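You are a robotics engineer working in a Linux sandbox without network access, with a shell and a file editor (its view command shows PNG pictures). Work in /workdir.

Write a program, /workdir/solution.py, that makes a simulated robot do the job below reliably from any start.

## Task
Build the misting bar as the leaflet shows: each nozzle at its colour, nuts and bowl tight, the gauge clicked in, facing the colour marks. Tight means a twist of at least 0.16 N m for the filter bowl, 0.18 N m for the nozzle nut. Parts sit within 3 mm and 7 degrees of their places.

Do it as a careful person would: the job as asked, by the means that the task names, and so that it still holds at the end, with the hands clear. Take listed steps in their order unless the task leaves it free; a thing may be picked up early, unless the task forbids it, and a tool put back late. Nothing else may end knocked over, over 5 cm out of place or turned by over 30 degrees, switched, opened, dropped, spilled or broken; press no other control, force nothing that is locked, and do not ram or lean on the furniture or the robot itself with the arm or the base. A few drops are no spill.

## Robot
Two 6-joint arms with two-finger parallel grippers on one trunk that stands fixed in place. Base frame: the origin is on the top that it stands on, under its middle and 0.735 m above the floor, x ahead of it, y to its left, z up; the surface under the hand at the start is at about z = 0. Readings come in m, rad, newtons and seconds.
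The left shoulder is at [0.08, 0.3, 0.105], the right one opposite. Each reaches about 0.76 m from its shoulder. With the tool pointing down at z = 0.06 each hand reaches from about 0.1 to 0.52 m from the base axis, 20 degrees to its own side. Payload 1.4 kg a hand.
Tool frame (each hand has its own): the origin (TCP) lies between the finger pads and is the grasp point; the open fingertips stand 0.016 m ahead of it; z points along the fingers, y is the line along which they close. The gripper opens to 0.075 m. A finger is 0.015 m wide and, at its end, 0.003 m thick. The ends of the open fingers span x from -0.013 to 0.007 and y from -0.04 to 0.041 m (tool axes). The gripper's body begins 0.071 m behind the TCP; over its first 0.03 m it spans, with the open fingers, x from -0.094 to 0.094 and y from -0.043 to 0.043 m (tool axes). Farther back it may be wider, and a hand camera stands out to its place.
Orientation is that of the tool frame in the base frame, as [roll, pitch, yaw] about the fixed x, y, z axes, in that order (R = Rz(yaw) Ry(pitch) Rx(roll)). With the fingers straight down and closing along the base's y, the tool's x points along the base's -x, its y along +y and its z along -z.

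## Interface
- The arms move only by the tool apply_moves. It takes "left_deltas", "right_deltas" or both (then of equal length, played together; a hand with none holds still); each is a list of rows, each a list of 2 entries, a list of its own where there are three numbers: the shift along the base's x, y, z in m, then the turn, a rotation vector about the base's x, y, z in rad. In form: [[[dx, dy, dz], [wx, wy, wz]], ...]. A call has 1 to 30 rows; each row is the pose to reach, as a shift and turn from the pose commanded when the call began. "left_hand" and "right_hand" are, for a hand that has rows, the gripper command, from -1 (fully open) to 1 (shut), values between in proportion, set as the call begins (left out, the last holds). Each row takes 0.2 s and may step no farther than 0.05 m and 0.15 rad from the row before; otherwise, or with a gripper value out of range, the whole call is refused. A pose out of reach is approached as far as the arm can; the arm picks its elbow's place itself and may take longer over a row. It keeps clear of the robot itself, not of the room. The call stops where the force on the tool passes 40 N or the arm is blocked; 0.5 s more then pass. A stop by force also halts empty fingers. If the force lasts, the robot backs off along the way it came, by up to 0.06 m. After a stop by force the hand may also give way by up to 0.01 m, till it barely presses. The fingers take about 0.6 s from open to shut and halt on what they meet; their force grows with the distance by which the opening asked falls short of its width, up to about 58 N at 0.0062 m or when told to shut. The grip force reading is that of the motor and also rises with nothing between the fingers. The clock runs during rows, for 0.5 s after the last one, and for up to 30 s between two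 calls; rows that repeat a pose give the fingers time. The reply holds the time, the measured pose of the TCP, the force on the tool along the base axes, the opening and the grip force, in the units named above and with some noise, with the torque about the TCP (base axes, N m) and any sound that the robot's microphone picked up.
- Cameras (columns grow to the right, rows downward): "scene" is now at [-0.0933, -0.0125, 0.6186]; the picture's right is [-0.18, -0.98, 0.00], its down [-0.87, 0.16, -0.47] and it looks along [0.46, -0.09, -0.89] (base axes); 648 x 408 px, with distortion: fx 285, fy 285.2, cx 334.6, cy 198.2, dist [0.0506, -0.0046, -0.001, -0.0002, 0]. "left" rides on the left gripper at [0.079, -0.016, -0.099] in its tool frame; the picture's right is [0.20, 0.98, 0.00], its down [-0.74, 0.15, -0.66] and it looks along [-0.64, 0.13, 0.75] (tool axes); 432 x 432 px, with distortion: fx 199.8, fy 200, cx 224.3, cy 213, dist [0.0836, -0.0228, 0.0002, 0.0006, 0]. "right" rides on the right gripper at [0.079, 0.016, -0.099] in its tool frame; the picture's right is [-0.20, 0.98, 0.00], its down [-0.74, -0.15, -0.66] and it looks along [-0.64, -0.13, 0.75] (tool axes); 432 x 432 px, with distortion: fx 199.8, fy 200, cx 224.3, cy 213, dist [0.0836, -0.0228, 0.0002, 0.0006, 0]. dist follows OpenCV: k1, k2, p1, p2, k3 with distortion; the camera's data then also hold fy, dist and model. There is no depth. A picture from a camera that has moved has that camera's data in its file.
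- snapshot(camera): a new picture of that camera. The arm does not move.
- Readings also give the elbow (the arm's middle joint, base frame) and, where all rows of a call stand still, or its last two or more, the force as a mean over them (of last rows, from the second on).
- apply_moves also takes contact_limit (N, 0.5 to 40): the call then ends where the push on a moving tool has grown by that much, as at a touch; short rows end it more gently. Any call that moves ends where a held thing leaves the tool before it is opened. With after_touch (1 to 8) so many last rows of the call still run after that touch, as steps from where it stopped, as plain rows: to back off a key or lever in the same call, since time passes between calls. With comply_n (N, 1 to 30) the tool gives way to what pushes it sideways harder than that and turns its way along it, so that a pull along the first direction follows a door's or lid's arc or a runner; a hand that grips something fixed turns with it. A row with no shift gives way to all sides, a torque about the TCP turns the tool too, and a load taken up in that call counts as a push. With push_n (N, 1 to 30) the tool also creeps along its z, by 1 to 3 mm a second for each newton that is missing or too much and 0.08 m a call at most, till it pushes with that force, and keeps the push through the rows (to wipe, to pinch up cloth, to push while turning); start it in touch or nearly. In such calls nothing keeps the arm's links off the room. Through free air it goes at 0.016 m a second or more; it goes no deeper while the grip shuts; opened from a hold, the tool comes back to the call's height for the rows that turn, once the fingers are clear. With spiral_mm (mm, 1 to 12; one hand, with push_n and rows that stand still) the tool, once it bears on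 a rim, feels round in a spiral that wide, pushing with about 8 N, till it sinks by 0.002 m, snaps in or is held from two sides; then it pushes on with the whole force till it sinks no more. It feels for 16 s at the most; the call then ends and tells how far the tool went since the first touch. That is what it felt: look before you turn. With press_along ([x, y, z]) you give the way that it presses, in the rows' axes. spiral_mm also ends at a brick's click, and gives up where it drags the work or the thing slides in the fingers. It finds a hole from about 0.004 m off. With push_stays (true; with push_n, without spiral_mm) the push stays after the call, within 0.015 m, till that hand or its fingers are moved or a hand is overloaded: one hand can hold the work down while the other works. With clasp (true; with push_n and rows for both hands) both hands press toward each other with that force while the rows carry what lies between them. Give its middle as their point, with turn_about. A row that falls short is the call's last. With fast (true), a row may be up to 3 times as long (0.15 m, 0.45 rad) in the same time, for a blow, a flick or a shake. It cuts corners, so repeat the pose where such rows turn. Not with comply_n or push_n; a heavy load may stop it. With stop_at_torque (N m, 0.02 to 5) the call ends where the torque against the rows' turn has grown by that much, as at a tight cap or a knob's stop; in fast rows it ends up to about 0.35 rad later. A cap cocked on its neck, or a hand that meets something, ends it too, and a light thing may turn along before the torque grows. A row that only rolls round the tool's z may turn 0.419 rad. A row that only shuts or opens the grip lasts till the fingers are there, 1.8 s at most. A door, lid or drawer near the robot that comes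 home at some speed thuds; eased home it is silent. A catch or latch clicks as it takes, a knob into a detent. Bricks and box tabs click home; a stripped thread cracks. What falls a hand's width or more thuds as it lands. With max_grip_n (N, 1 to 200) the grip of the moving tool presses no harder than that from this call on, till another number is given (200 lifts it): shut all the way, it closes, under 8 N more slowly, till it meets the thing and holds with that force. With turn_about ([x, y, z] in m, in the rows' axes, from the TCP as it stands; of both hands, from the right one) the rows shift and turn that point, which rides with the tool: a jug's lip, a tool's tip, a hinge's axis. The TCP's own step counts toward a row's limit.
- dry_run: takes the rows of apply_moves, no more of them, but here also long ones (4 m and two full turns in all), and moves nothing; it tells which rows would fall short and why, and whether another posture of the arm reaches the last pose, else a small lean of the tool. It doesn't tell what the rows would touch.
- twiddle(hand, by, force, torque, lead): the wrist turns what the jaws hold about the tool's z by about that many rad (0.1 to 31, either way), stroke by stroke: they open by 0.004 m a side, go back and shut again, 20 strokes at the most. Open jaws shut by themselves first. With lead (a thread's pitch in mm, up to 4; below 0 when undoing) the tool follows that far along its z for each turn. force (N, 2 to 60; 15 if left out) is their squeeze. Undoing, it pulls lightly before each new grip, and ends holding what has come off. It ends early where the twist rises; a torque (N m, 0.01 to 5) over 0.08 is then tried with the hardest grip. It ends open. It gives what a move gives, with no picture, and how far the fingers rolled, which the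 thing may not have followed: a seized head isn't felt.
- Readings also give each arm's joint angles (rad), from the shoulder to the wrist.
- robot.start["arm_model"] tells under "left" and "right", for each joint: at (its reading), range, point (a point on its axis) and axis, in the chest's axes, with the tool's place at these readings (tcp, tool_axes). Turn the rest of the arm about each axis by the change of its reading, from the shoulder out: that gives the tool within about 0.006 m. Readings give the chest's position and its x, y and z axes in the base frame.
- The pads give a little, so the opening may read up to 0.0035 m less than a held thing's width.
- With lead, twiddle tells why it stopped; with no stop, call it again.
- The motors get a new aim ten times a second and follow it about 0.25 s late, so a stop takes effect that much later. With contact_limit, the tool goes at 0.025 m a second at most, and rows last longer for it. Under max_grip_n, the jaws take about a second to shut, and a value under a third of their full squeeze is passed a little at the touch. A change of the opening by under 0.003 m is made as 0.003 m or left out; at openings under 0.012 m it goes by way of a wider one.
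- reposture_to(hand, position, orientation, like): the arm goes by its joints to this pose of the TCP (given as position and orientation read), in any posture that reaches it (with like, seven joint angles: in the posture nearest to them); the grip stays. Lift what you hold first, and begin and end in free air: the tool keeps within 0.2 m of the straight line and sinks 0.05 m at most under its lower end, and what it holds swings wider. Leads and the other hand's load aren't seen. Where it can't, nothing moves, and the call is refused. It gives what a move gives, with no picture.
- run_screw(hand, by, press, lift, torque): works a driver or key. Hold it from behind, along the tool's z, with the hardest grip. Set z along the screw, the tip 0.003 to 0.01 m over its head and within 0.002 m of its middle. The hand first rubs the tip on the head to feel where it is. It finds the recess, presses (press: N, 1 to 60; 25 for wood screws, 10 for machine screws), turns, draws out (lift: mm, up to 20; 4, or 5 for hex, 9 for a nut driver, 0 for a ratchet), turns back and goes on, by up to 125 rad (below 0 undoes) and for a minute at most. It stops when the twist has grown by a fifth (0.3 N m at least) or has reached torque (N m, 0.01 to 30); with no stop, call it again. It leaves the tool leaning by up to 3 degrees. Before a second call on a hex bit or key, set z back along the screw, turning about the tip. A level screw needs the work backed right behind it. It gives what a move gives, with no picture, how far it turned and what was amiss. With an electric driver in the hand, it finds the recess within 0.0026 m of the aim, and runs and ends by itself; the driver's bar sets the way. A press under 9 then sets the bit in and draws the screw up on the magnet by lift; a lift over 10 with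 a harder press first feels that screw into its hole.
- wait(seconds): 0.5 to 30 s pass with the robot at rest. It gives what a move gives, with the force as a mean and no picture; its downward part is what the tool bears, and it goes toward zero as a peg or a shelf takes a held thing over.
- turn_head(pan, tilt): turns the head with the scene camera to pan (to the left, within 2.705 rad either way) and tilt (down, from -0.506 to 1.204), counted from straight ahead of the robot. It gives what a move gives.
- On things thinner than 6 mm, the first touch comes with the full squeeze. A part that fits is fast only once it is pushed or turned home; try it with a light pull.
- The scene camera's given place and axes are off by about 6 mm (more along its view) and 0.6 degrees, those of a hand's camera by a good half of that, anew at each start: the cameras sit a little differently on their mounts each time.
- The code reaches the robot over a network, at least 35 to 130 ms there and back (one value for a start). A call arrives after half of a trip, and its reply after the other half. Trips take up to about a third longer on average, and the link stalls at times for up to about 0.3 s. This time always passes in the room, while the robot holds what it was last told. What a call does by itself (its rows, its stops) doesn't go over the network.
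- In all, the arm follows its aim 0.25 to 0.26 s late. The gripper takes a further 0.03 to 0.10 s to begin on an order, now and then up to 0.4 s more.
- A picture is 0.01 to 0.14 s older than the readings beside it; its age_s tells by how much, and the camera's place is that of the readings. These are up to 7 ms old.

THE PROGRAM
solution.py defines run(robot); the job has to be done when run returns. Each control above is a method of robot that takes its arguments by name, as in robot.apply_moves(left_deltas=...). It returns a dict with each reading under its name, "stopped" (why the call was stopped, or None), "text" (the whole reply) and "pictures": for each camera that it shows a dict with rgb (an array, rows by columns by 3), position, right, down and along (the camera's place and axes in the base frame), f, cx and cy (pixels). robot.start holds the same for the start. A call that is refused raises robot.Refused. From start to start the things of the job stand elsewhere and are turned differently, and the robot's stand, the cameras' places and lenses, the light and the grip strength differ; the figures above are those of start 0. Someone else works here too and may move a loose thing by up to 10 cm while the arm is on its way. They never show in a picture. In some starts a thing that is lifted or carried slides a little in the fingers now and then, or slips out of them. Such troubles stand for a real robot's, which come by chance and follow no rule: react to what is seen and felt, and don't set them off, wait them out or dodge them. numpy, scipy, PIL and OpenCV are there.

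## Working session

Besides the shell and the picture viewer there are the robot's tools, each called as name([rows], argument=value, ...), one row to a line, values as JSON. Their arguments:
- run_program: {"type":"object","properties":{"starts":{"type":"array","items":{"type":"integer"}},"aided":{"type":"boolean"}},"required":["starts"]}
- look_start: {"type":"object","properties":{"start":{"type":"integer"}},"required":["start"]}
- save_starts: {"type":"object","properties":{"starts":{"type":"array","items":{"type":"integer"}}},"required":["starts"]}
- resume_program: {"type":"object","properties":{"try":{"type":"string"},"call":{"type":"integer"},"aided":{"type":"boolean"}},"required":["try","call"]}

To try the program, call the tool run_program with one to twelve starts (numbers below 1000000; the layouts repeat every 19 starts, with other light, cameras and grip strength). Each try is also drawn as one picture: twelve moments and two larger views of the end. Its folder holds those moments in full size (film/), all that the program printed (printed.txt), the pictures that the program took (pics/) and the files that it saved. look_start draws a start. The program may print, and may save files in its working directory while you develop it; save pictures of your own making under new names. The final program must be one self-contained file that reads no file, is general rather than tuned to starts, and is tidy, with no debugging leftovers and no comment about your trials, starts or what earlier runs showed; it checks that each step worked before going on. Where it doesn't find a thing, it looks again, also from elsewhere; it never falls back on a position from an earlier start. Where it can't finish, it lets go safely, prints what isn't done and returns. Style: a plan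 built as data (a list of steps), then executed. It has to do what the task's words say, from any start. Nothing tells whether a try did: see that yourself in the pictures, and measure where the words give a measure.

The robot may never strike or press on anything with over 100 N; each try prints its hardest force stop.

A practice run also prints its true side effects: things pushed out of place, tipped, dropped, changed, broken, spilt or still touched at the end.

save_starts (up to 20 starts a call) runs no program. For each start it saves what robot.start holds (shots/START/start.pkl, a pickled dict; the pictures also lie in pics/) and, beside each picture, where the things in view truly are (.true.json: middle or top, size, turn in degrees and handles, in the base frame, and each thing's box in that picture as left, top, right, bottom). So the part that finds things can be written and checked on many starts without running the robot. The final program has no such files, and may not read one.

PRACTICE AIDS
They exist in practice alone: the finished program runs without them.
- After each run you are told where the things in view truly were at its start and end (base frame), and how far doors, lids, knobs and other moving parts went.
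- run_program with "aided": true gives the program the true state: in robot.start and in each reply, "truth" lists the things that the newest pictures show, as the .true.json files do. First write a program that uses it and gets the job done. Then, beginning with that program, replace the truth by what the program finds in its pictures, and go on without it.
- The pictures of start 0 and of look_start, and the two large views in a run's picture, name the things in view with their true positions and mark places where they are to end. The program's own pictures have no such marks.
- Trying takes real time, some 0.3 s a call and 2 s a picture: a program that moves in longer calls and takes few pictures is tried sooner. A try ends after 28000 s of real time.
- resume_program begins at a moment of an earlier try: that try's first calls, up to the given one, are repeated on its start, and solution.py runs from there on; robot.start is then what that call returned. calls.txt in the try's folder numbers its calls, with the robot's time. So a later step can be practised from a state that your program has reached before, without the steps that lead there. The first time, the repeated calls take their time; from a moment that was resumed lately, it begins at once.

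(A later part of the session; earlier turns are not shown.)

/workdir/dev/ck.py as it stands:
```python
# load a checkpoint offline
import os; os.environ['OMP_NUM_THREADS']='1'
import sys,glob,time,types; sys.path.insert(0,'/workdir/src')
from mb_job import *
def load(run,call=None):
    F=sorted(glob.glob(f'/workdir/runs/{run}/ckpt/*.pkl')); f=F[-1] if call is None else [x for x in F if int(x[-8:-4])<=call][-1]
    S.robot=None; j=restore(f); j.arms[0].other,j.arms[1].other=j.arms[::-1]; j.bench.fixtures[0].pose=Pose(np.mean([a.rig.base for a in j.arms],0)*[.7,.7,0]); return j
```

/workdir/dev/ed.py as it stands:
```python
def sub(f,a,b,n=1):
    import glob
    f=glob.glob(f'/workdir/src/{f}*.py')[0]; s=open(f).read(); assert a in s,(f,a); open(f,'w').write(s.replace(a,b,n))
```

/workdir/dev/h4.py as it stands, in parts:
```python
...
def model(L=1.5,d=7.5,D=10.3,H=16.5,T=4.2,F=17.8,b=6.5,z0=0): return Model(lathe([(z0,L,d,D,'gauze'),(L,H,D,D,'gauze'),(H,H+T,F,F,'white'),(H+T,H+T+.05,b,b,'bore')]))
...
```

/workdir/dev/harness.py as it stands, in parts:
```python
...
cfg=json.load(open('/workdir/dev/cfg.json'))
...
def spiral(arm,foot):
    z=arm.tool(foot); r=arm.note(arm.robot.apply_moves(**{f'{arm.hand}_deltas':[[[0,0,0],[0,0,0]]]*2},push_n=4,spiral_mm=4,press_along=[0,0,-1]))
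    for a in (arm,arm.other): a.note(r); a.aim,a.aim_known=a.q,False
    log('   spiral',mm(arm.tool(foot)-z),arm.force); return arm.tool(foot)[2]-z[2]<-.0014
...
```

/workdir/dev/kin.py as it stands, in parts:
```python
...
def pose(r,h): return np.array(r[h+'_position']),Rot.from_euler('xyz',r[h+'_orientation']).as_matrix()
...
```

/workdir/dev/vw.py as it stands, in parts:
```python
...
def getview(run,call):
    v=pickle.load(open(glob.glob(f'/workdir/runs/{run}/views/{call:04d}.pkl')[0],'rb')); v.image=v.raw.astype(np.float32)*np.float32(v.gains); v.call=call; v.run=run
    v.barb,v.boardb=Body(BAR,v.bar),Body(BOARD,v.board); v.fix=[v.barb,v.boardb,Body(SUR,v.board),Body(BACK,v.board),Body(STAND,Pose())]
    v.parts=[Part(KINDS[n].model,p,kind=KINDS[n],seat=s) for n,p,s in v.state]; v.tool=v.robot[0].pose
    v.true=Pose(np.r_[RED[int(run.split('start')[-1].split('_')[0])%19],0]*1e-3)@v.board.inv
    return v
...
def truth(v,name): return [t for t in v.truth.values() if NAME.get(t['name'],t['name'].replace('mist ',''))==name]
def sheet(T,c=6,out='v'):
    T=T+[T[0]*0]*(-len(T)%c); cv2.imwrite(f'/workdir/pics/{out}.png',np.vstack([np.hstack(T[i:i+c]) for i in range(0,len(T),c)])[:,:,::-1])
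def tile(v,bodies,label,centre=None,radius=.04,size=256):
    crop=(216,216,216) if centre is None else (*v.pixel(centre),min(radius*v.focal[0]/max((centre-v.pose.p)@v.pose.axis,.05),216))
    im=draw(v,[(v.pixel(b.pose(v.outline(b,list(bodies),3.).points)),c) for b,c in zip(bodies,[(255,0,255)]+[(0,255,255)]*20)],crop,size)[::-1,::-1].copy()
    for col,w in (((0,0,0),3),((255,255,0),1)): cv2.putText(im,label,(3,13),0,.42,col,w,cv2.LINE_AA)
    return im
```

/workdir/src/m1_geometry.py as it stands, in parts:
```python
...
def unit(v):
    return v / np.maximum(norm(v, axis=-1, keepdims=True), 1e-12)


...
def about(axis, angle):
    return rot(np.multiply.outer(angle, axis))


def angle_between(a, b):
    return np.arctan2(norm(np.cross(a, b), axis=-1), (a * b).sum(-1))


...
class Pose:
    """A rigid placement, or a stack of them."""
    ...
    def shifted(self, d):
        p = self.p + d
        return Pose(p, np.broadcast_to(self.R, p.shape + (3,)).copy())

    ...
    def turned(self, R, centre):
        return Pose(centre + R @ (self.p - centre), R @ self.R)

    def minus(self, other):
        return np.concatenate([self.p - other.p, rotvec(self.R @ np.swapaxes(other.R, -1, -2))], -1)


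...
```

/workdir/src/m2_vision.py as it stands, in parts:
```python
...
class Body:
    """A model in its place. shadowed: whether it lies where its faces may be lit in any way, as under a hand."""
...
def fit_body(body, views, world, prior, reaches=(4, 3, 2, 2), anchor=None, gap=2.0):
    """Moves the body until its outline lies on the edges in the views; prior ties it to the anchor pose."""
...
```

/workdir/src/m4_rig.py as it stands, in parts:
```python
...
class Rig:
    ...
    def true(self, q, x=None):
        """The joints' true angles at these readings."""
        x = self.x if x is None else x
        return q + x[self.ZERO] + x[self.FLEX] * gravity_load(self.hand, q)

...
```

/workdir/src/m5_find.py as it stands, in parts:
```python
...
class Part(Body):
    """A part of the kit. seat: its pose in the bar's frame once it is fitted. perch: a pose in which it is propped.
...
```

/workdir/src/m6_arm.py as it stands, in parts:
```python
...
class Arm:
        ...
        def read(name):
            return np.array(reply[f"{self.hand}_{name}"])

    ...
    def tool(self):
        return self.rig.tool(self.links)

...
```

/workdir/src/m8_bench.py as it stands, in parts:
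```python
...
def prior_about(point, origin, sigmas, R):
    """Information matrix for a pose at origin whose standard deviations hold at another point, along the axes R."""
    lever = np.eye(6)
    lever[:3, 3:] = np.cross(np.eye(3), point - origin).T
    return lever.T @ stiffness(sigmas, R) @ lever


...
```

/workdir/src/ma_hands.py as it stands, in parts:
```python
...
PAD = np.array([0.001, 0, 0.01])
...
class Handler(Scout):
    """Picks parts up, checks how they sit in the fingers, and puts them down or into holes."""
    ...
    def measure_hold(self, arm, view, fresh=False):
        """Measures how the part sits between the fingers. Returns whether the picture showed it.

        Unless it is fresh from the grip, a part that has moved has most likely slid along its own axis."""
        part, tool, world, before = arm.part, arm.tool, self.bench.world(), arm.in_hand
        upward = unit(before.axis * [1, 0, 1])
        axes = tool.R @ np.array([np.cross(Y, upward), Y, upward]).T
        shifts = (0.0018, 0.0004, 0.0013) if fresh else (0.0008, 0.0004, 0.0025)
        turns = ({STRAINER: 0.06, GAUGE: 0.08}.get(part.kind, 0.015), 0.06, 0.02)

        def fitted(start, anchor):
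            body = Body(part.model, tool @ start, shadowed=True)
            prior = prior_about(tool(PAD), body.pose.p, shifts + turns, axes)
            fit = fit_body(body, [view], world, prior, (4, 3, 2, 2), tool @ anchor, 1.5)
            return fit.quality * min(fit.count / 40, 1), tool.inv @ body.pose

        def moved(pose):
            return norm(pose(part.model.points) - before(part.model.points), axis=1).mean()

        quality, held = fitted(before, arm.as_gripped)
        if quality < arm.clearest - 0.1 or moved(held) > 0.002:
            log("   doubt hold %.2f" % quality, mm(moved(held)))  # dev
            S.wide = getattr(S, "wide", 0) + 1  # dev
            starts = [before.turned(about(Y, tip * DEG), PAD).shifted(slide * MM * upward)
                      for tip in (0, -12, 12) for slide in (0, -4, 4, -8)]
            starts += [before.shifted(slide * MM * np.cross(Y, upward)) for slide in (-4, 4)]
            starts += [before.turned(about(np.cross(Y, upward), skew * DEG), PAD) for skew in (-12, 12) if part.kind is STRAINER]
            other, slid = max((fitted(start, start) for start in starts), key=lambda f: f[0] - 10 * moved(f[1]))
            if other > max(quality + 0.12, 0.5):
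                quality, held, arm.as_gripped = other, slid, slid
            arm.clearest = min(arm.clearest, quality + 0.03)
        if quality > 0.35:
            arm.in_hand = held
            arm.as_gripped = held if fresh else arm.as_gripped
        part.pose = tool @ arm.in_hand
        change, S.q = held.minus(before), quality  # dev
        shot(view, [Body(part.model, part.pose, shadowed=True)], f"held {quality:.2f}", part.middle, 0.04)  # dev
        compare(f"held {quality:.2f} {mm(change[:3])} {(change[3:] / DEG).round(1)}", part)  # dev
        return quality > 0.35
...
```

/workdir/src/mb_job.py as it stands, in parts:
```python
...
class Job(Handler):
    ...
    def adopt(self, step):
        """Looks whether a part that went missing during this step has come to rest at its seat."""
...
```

```bash
cd /workdir; cat dev/r1.py | head -24; cat > dev/r4.py <<'E'
# offline: held-part fit vs truth for a kind
import sys,re; sys.path.insert(0,'/workdir/dev'); from vw import *
name=sys.argv[2]; T=[]
for run in sorted(x.split('/')[-1] for x in glob.glob(f'/workdir/runs/{sys.argv[1]}*')):
    C=[int(l[1:].split()[0]) for l in open(f'/workdir/runs/{run}/log.txt') if '] held' in l and f' {name} ' in l and int(l[1:].split()[0])<int(sys.argv[3])]
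    out=[]
    for c in C[::max(len(C)//5,1)][:6]:
        v=getview(run,c); t=truth(v,name)
        if not v.held or not t: continue
        k=KINDS[name]; before=v.held[1]; tool=v.tool; up=unit(before.axis*[1,0,1]); axes=tool.R@np.array([np.cross(Y,up),Y,up]).T
        body=Body(k.model,tool@before,shadowed=True); f=fit_body(body,[v],v.fix+v.parts,prior_about(tool(PAD),body.pose.p,(.0018,.0004,.0025,.015,.06,.02),axes),(4,3,2,2),tool@before,1.5)
        e=lambda P:mm(v.true(P(k.model.centre))-t[0]['centre'])
        los=unit(body.pose(k.model.centre)-v.pose.p)
        out.append(f'{c} q{f.quality:.2f} {e(body.pose)} los{e(body.pose)@los:.1f}'); T.append(tile(v,[body],f'{run[9:]} {c} {f.quality:.2f}',body.pose(k.model.centre),.05,200))
    print(run[4:],' | '.join(out))
sheet(T[::max(len(T)//21,1)][:21],7)
E
python3 dev/r4.py 016 bowl 260
```

```text
# offline: recheck statistics
import sys,re; sys.path.insert(0,'/workdir/dev'); from vw import *
def cases(pat,tag):
    for f in sorted(sum([glob.glob(f'/workdir/runs/{p}_start*/log.txt') for p in pat.split(',')],[])):
        run=f.split('/')[-2]
        for l in open(f):
            m=re.match(r'\[(\d+) .*?\] '+tag+r' (-?[\d.]+) (?:\[[^\]]*\] )?([a-z ]+?) \[([^\]]*)\](.*)',l)
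            if m and os.path.exists(f'/workdir/runs/{run}/views/{int(m[1]):04d}.pkl'): yield run,int(m[1]),float(m[2]),m[3],np.array(m[4].split(),float)*MM,m[5]
def setup(v):
    seated=[p for p in v.parts if p.seat]; return Finder(Terrain([v.boardb,v.barb]+seated),v.boardb)
def err(v,part):
    T=truth(v,part.kind.name); m=v.true(part.middle)
    return min((norm(np.array(t['centre'])-m) for t in T),default=np.nan)*1e3
if __name__=='__main__':
    T=[]
    for run,call,sure,name,pos,rest in cases(sys.argv[1],'recheck'):
        v=getview(run,call); P=[p for p in v.parts if p.kind.name==name]
        if not P: continue
        part=min(P,key=lambda p:norm(p.middle-pos)); F=setup(v); world=v.fix+[p for p in v.parts if p is not part]; p0=part.pose; e0=err(v,part); out=[]
        for sh in (False,True):
            part.pose=p0; part.shadowed=sh; fit=F.refine(part,[v],world); out+=[fit.quality,fit.count,err(v,part)]
        area,mean,ordi=judge(part,[v],world)
        if sure<1.25 or out[3]<.6:
            print(run,call,name,'sure',sure,'e0 %.1f'%e0,'plain %.2f %d %.1f | shad %.2f %d %.1f'%tuple(out),'mean %.2f ord %.2f exp %.2f'%(mean,ordi,exposure(v,part,world)))
start10 107 q0.86 [-1.7 -0.9  0.9] los-1.9 | 124 q0.58 [0.2 1.7 2.2] los-0.2 | 129 q0.54 [ 1.8 -0.2 -0.6] los1.4 | 134 q0.52 [ 1.9 -0.4  1.2] los0.3 | 144 q0.50 [ 2.  -0.4 -0.1] los1.1
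start12 128 q0.70 [ 0.7 -0.5 -1.1] los1.2 | 164 q0.54 [2.2 0.9 2.3] los-2.9 | 184 q0.60 [2.3 0.8 1.6] los-2.4 | 206 q0.57 [1.4 0.3 2.1] los-2.4 | 226 q0.60 [2.5 1.1 2.7] los-3.5 | 249 q0.61 [2.2 1.3 2.3] los-3.1
start14 105 q0.19 [4.  0.5 0.4] los0.9 | 126 q0.72 [ 0.8 -0.7  2. ] los-1.9 | 131 q0.69 [ 1.5 -1.8  1.2] los-1.7 | 140 q0.71 [ 1.4 -1.8  0.9] los-1.6 | 150 q0.71 [ 1.2 -2.   1. ] los-1.8
start16 115 q0.56 [-0.9  2.   1.1] los-2.3 | 117 q0.76 [-0.6 -1.7  5.3] los-5.2 | 165 q0.67 [ 1.3 -1.3  1.6] los0.4 | 167 q0.75 [ 1.9 -0.6 -0.2] los1.6 | 170 q0.73 [ 1.6 -0.  -1.4] los1.7 | 172 q0.72 [ 2.5 -0.2 -0.1] los1.6
start18 170 q0.74 [ 0.6 -1.5 -0.9] los1.2 | 181 q0.53 [-1.6  0.7  3.9] los-3.6 | 199 q0.47 [-2.8  0.3  3.6] los-4.3 | 217 q0.44 [-2.7 -0.1  3.4] los-4.0 | 238 q0.60 [-0.8 -1.3  0.5] los-0.6 | 259 q0.50 [-2.   1.1  3.8] los-4.0
start20 105 q0.61 [-0.   0.  -0.4] los0.2 | 107 q0.69 [ 2.3  0.9 -0.6] los2.3 | 110 q0.71 [2.3 1.2 0.5] los1.6 | 114 q0.71 [ 1.9  1.3 -0.3] los1.8 | 117 q0.69 [ 0.9  1.3 -0.2] los0.9 | 122 q0.69 [1.5 0.5 0.2] los1.1
start21 108 q0.20 [-0.8 -0.5  3.2] los-1.6 | 110 q0.27 [ 4.3 -2.6  4. ] los-4.4 | 124 q0.56 [ 1.8  0.1 -0. ] los1.3 | 126 q0.71 [1.9 1.8 0.6] los1.2 | 129 q0.71 [1.1 0.7 0.2] los0.8 | 132 q0.69 [1.7 1.1 0.2] los1.3
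start22 134 q0.70 [ 1.7  0.1 -0.3] los0.8 | 155 q0.43 [ 2.5 -2.3 -0.4] los2.5 | 160 q0.72 [2.  1.4 0.1] los1.2 | 165 q0.71 [ 1.3  0.7 -0.6] los1.2 | 174 q0.73 [ 1.8  1.1 -0.4] los1.3
start34 133 q0.82 [ 0.4  1.3 -0.5] los0.7 | 135 q0.76 [ 0.6 -1.   2. ] los1.0 | 169 q0.71 [0.6 0.1 2.4] los-1.5 | 171 q0.75 [1.2 1.4 0. ] los0.2 | 174 q0.70 [1.2 0.9 0.6] los-0.0 | 178 q0.72 [ 1.5  1.9 -0.2] los0.3
start36 158 q0.55 [0.4 4.2 3.1] los-4.7 | 176 q0.89 [0.8 0.4 5.1] los-4.9 | 211 q0.64 [ 2.6 -2.   3.2] los-4.2 | 224 q0.73 [ 3.  -1.8  2.7] los-3.8 | 239 q0.75 [ 2.7 -1.7  3. ] los-3.9
start5 99 q0.70 [-2.4 -0.6  0.7] los-2.4 | 122 q0.41 [ 0.8  3.  -0.9] los3.0 | 127 q0.43 [ 3.9  1.3 -1.5] los4.0 | 134 q0.32 [ 3.4  0.7 -3.2] los4.2 | 144 q0.32 [ 3.6  1.  -1.8] los3.8 | 153 q0.32 [ 2.7  0.7 -2. ] los3.1
start8 133 q0.76 [0.9 0.3 0.5] los-0.1 | 135 q0.71 [ 1.4  0.1 -1.3] los1.5 | 152 q0.26 [ 7.8 -0.9 -0.6] los6.3 | 154 q0.28 [ 7.3 -1.1  0.2] los6.1 | 157 q0.26 [ 8.5 -0.5  1.5] los6.4 | 161 q0.28 [ 8.  -1.3  1.3] los6.1
```

View /workdir/pics/v.png

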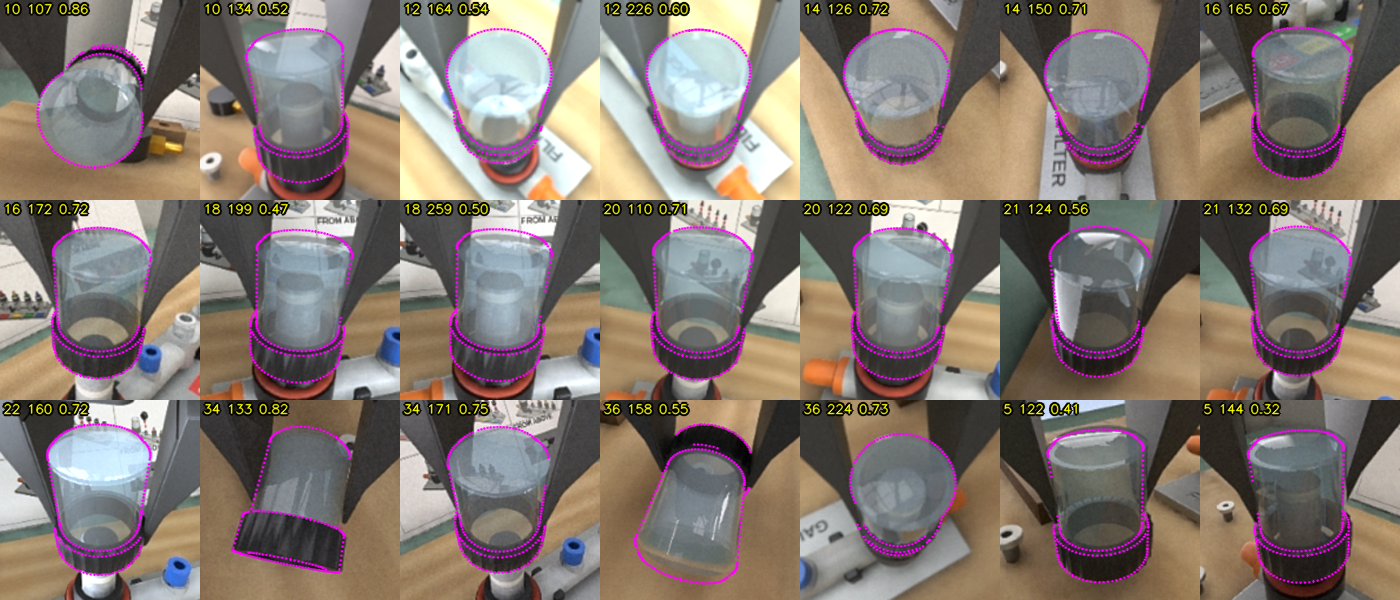

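```bash
cd /workdir; cat > dev/r5.py <<'E'
import sys,re; sys.path.insert(0,'/workdir/dev'); from vw import *
T=[]; k=BOWL
for run,c in (('016_start5',122),('016_start5',144),('016_start8',152),('016_start8',157),('016_start18',199),('016_start21',108),('016_start22',155),('016_start14',105)):
    v=getview(run,c); t=truth(v,'bowl'); before=v.held[1]; tool=v.tool; up=unit(before.axis*[1,0,1]); axes=tool.R@np.array([np.cross(Y,up),Y,up]).T; side=np.cross(Y,up)
    def fitted(start,sk):
        body=Body(k.model,tool@start,shadowed=True); f=fit_body(body,[v],v.fix+v.parts,prior_about(tool(PAD),body.pose.p,(.0018,.0004,.0025,sk,.06,.02),axes),(4,3,2,2),tool@start,1.5); return f.quality,body
    starts=[before.turned(about(Y,tip*DEG),PAD).shifted(s*MM*up) for tip in (0,-12,12) for s in (0,-4,4,-8)]+[before.shifted(s*MM*side) for s in (-8,-4,4,8)]
    q0,b0=fitted(before,.015); q1,b1=max((fitted(s,.015) for s in starts),key=lambda f:f[0]); q2,b2=max((fitted(s,.04) for s in starts+[before.turned(about(side,a*DEG),PAD) for a in (-6,6)]),key=lambda f:f[0])
    e=lambda b:(mm(v.true(b.pose(k.model.centre))-t[0]['centre']),round(angle_between(b.pose.axis,Z)/DEG),((tool.inv@b.pose).minus(before)[3:]@np.array([side,Y,up]).T/DEG).round(1))
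    print(run,c,'true tilt',t[0]['tilt'],'w',v.width,*[f'\n   {q:.2f} {e(b)}' for q,b in ((q0,b0),(q1,b1),(q2,b2))]); T+=[tile(v,[b],f'{run[9:]} {c} {q:.2f}',b0.pose(k.model.centre),.05,230) for q,b in ((q0,b0),(q2,b2))]
sheet(T[:12],6)
E
python3 dev/r5.py | sed 's/array//g'
```

```text
016_start5 122 true tilt 1 w 0.0416 
   0.41 (([ 0.8,  3. , -0.9]), 1, ([ 0.4,  2.1, -0. ])) 
   0.53 (([0.9, 2.9, 0.1]), 11, ([ 0.4, 12. , -0.1])) 
   0.55 (([0.9, 2.8, 0.2]), 11, ([ 0.7, 12.1,  0.1]))
016_start5 144 true tilt 1 w 0.0416 
   0.32 (([ 3.6,  1. , -1.8]), 2, ([-0.2,  2.8,  0. ])) 
   0.44 (([3.7, 0.8, 1.7]), 8, ([0.2, 9.6, 0.1])) 
   0.45 (([ 4.7,  2.3, -2.2]), 11, ([ 0.2, 12.3,  0.1]))
016_start8 152 true tilt 0 w 0.042 
   0.26 (([ 7.8, -0.9, -0.6]), 0, ([-0.4,  0. ,  0.1])) 
   0.73 (([ 0.7, -0.4,  0.1]), 2, ([-0.1, -2.2, -0.3])) 
   0.72 (([ 0.7, -0.4,  0.1]), 2, ([-0.1, -2.2, -0.3]))
016_start8 157 true tilt 8 w 0.042 
   0.26 (([ 8.5, -0.5,  1.5]), 8, ([-0.4,  0.4,  0.1])) 
   0.68 (([0.9, 0.4, 1.6]), 10, ([-0.2, -2. , -0.3])) 
   0.68 (([1. , 0.4, 1.5]), 10, ([-0.3, -1.9, -0.3]))
016_start18 199 true tilt 5 w 0.0416 
   0.47 (([-2.8,  0.3,  3.6]), 3, ([-0.1,  2.1,  0. ])) 
   0.68 (([-0.9, -0.2,  0.9]), 8, ([-0.7,  7.2,  0. ])) 
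   0.74 (([-1.1,  0.1,  1. ]), 8, ([-1.6,  7.3, -0.3]))
016_start21 108 true tilt 94 w 0.049 
   0.20 (([-0.8, -0.5,  3.2]), 89, ([-0.1,  2.2,  0.1])) 
   0.21 (([ 4.7, -1.2,  6.8]), 78, ([ 0. , 14.9,  0. ])) 
   0.60 (([-0.5,  1.3,  1.5]), 93, ([-6.9,  1.6,  0.1]))
016_start22 155 true tilt 0 w 0.0474 
   0.43 (([ 2.5, -2.3, -0.4]), 0, ([-0.3,  1.4,  0. ])) 
   0.63 (([-0.1, -0.8,  2.6]), 4, ([-0.4, -2.6,  0.1])) 
   0.61 (([ 0.1, -0.8,  2.5]), 4, ([-0.7, -2.4,  0.1]))
016_start14 105 true tilt 92 w 0.0478 
   0.19 (([4. , 0.5, 0.4]), 93, ([-0.6,  2.2,  0. ])) 
   0.40 (([2.7, 2.7, 0.1]), 91, ([-1.9, -1.1, -0.1])) 
   0.66 (([1.6, 2.1, 0.1]), 91, ([-4.3, -2.2, -0. ]))
```

View /workdir/pics/v.png

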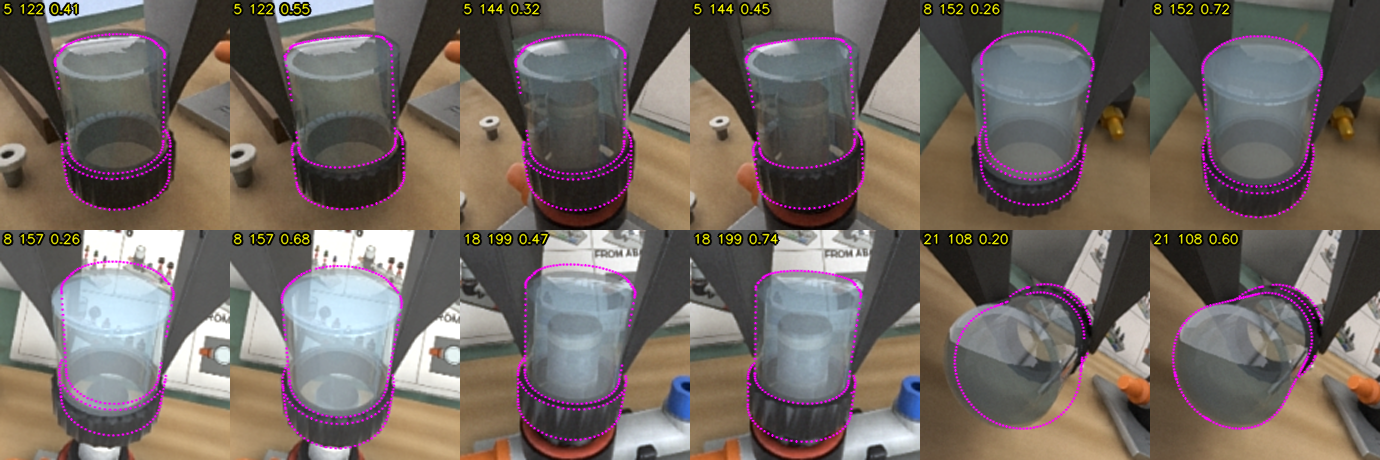

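```bash
cd /workdir; python3 - <<'E'
import sys; sys.path.insert(0,'dev')
from ed import sub
sub('ma','''        axes = tool.R @ np.array([np.cross(Y, upward), Y, upward]).T
''','''        sideways = np.cross(Y, upward)
        axes = tool.R @ np.array([sideways, Y, upward]).T
''')
sub('ma','''({STRAINER: 0.06, GAUGE: 0.08}.get(part.kind, 0.015), 0.06, 0.02)''','''({STRAINER: 0.06, GAUGE: 0.08, BOWL: 0.03}.get(part.kind, 0.015), 0.06, 0.02)''')
s=open('src/ma_hands.py').read(); i=s.index('            starts = [before.turned(about(Y, tip'); j=s.index('            other, slid = max(')
s=s[:i]+'''            slides = [*itertools.product((0, -5, 5), repeat=2), (-10, 0), (0, -9), (0, 9)]
            starts = [before.turned(about(Y, tip * DEG), PAD).shifted((up * upward + side * sideways) * MM)
                      for tip in (0, -11, 11) for up, side in slides]
            starts += [before.turned(about(sideways, 3 * skew * turns[0]), PAD) for skew in (-1, 1)]
'''+s[j:]
s=s.replace('arm.clearest = min(arm.clearest, quality + 0.03)','arm.clearest = np.clip(quality + 0.03, 0.65, arm.clearest)')
open('src/ma_hands.py','w').write(s)
E
cat > dev/r5.py <<'E'
import sys,re; sys.path.insert(0,'/workdir/dev'); from vw import *
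def measure(run,c,kind=None):
    v=getview(run,c); k=KINDS[v.held[0]]; t=truth(v,k.name); part=Part(k.model,Pose(),kind=k)
    arm=types.SimpleNamespace(part=part,tool=v.tool,in_hand=v.held[1],as_gripped=v.held[1],clearest=.85); h=types.SimpleNamespace(bench=types.SimpleNamespace(world=lambda:v.fix+v.parts))
    t0=time.time(); Handler.measure_hold(h,arm,v); T=min(t,key=lambda t:norm(t['centre']-v.true(part.middle)))
    print(run,c,k.name,'%.2f'%S.q,mm(v.true(part.middle)-T['centre']),round(part.tip/DEG),T['tilt'],'%.1fs'%(time.time()-t0))
for run,c in (('016_start5',122),('016_start5',127),('016_start5',144),('016_start8',152),('016_start18',199),('016_start21',108),('016_start22',155),('016_start14',105),('016_start12',206),('016_start36',224)): measure(run,c)
E
python3 dev/r5.py
```

```text
016_start5 122 bowl 0.64 [-0.5 -1.8  3.8] 2 1 3.0s
016_start5 127 bowl 0.42 [ 3.9  1.4 -1.5] 4 3 3.1s
016_start5 144 bowl 0.32 [ 3.9  1.5 -2. ] 1 1 3.0s
016_start8 152 bowl 0.73 [ 0.5 -0.3  0.1] 3 0 2.4s
016_start18 199 bowl 0.72 [-1.5  0.2  1.3] 8 5 3.8s
016_start21 108 bowl 0.57 [-0.5  1.4  1.6] 93 94 3.8s
016_start22 155 bowl 0.60 [-0.8 -0.7  3.1] 1 0 3.4s
016_start14 105 bowl 0.67 [1.2 1.9 0.8] 91 92 2.5s
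016_start12 206 bowl 0.57 [1.3 0.3 2.1] 2 4 4.2s
016_start36 224 bowl 0.69 [ 3.1 -1.6  2.7] 3 0 3.5s
```

```bash
cd /workdir; python3 - <<'E'
import sys,json; sys.path.insert(0,'dev')
from ed import sub
sub('ma','''        def fitted(start, anchor):
''','''        def fitted(start, anchor, reaches=(4, 3, 2, 2), gap=1.5):
''')
sub('ma','(4, 3, 2, 2), tool @ anchor, 1.5)','reaches, tool @ anchor, gap)')
sub('ma','''            other, slid = max((fitted(start, start) for start in starts), key=lambda f: f[0] - 10 * moved(f[1]))
''','''            rough = sorted((fitted(start, start, (5, 2), 2.5) for start in starts), key=worth)[-3:]
            other, slid = max((fitted(start, start) for _, start in rough), key=worth)
''')
sub('ma','''        quality, held = fitted(before, arm.as_gripped)
''','''        def worth(found):
            return found[0] - 10 * moved(found[1])

        quality, held = fitted(before, arm.as_gripped)
''')
sub('ma','np.clip(quality + 0.03, 0.65, arm.clearest)','np.clip(quality + 0.03, 0.6, arm.clearest)')
sub('ma','''            S.wide = getattr(S, "wide", 0) + 1  # dev
''','')
col={0:1,1:0,2:2,5:3,9:2,10:1,12:0,13:0,14:2,15:3,16:1,17:0}
json.dump({'only':{str(38+L):[2+i,6+i,10+i,14,0,1] for L,i in col.items()},'cap':1000,'spiral':['43','50','53']},open('dev/cfg.json','w'))
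E
python3 dev/r5.py; python3 dev/mock3.py 0 2,6,10,0,1 | tail -3
```

```text
016_start5 122 bowl 0.63 [-0.3 -1.8  3.7] 2 1 2.1s
016_start5 127 bowl 0.42 [ 3.9  1.4 -1.5] 4 3 1.8s
016_start5 144 bowl 0.32 [ 3.9  1.5 -2. ] 1 1 1.8s
016_start8 152 bowl 0.74 [ 0.4 -0.3  0.2] 3 0 1.2s
016_start18 199 bowl 0.72 [-1.2  0.1  1. ] 8 5 1.5s
016_start21 108 bowl 0.59 [-0.5  1.3  1.6] 93 94 1.3s
016_start22 155 bowl 0.65 [-0.4 -0.7  3.6] 2 0 1.6s
016_start14 105 bowl 0.68 [1.4 2.  0.4] 91 92 1.7s
016_start12 206 bowl 0.57 [1.3 0.3 2.1] 2 4 2.1s
016_start36 224 bowl 0.69 [ 3.1 -1.6  2.7] 3 0 2.0s
strainer in the red port: the strainer does not sit right
The misting bar is built.
mock ok
```

```bash
cd /workdir; cat dev/cfg.json; ls runs | tail -5; wc -l src/*.py; cat solution.py
```

```text
{"only": {"38": [3, 7, 11, 14, 0, 1], "39": [2, 6, 10, 14, 0, 1], "40": [4, 8, 12, 14, 0, 1], "43": [5, 9, 13, 14, 0, 1], "47": [4, 8, 12, 14, 0, 1], "48": [3, 7, 11, 14, 0, 1], "50": [2, 6, 10, 14, 0, 1], "51": [2, 6, 10, 14, 0, 1], "52": [4, 8, 12, 14, 0, 1], "53": [5, 9, 13, 14, 0, 1], "54": [3, 7, 11, 14, 0, 1], "55": [2, 6, 10, 14, 0, 1]}, "cap": 1000, "spiral": ["43", "50", "53"]}016_start22
016_start34
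016_start36
016_start5
016_start8
    71 src/devtrace.py
   147 src/m1_geometry.py
   375 src/m2_vision.py
   143 src/m3_models.py
    86 src/m4_rig.py
   310 src/m5_find.py
   264 src/m6_arm.py
   333 src/m7_plan.py
   260 src/m8_bench.py
   193 src/m9_scout.py
   427 src/ma_hands.py
   217 src/mb_job.py
  2826 total
import os; os.environ['OMP_NUM_THREADS']='1'; os.environ['OPENBLAS_NUM_THREADS']='1'
import sys,json,shutil
cfg=json.load(open('/workdir/dev/cfg.json'))
sys.path.insert(0,'/workdir/src')
from mb_job import *
import traceback
class Cap(BaseException): pass
def spiral(arm,foot):
    z=arm.tool(foot); r=arm.note(arm.robot.apply_moves(**{f'{arm.hand}_deltas':[[[0,0,0],[0,0,0]]]*2},push_n=4,spiral_mm=4,press_along=[0,0,-1]))
    for a in (arm,arm.other): a.note(r); a.aim,a.aim_known=a.q,False
    log('   spiral',mm(arm.tool(foot)-z),arm.force); return arm.tool(foot)[2]-z[2]<-.0014
def run(robot):
    cv2.setNumThreads(1); spy=Spy(robot); n=os.getcwd().split('start')[-1].split('_')[0]
    S.scrub=spiral if n in cfg.get('spiral',[]) else (lambda arm,foot:arm.scrub(foot,.0028))
    exec(cfg.get('patch',{}).get(n,''),globals())
    old=Job.attempt; olook=Bench.look
    def look(s,arm):
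        if S.clock>cfg.get('cap',2600): raise Cap()
        return olook(s,arm)
    Bench.look=look
    try:
        if cfg.get('resume'):
            job=restore('/workdir/runs/'+cfg['resume'])
        else:
            job=Job(spy); job.prepare()
        only=cfg.get('only',{}).get(n,cfg.get('all'))
        if only:
            full=getattr(job,'full',job.plan); job.full=full; job.plan=[full[i] for i in only]
        job.work(); job.finish()
    except Cap: print('CAP')
    except Exception:
        log(traceback.format_exc()); print(traceback.format_exc()[-200:])
    log('undone',[s.name for s in job.plan if not job.done(s)])
    pickle.dump(S.rec,open('rec.pkl','wb'))
```

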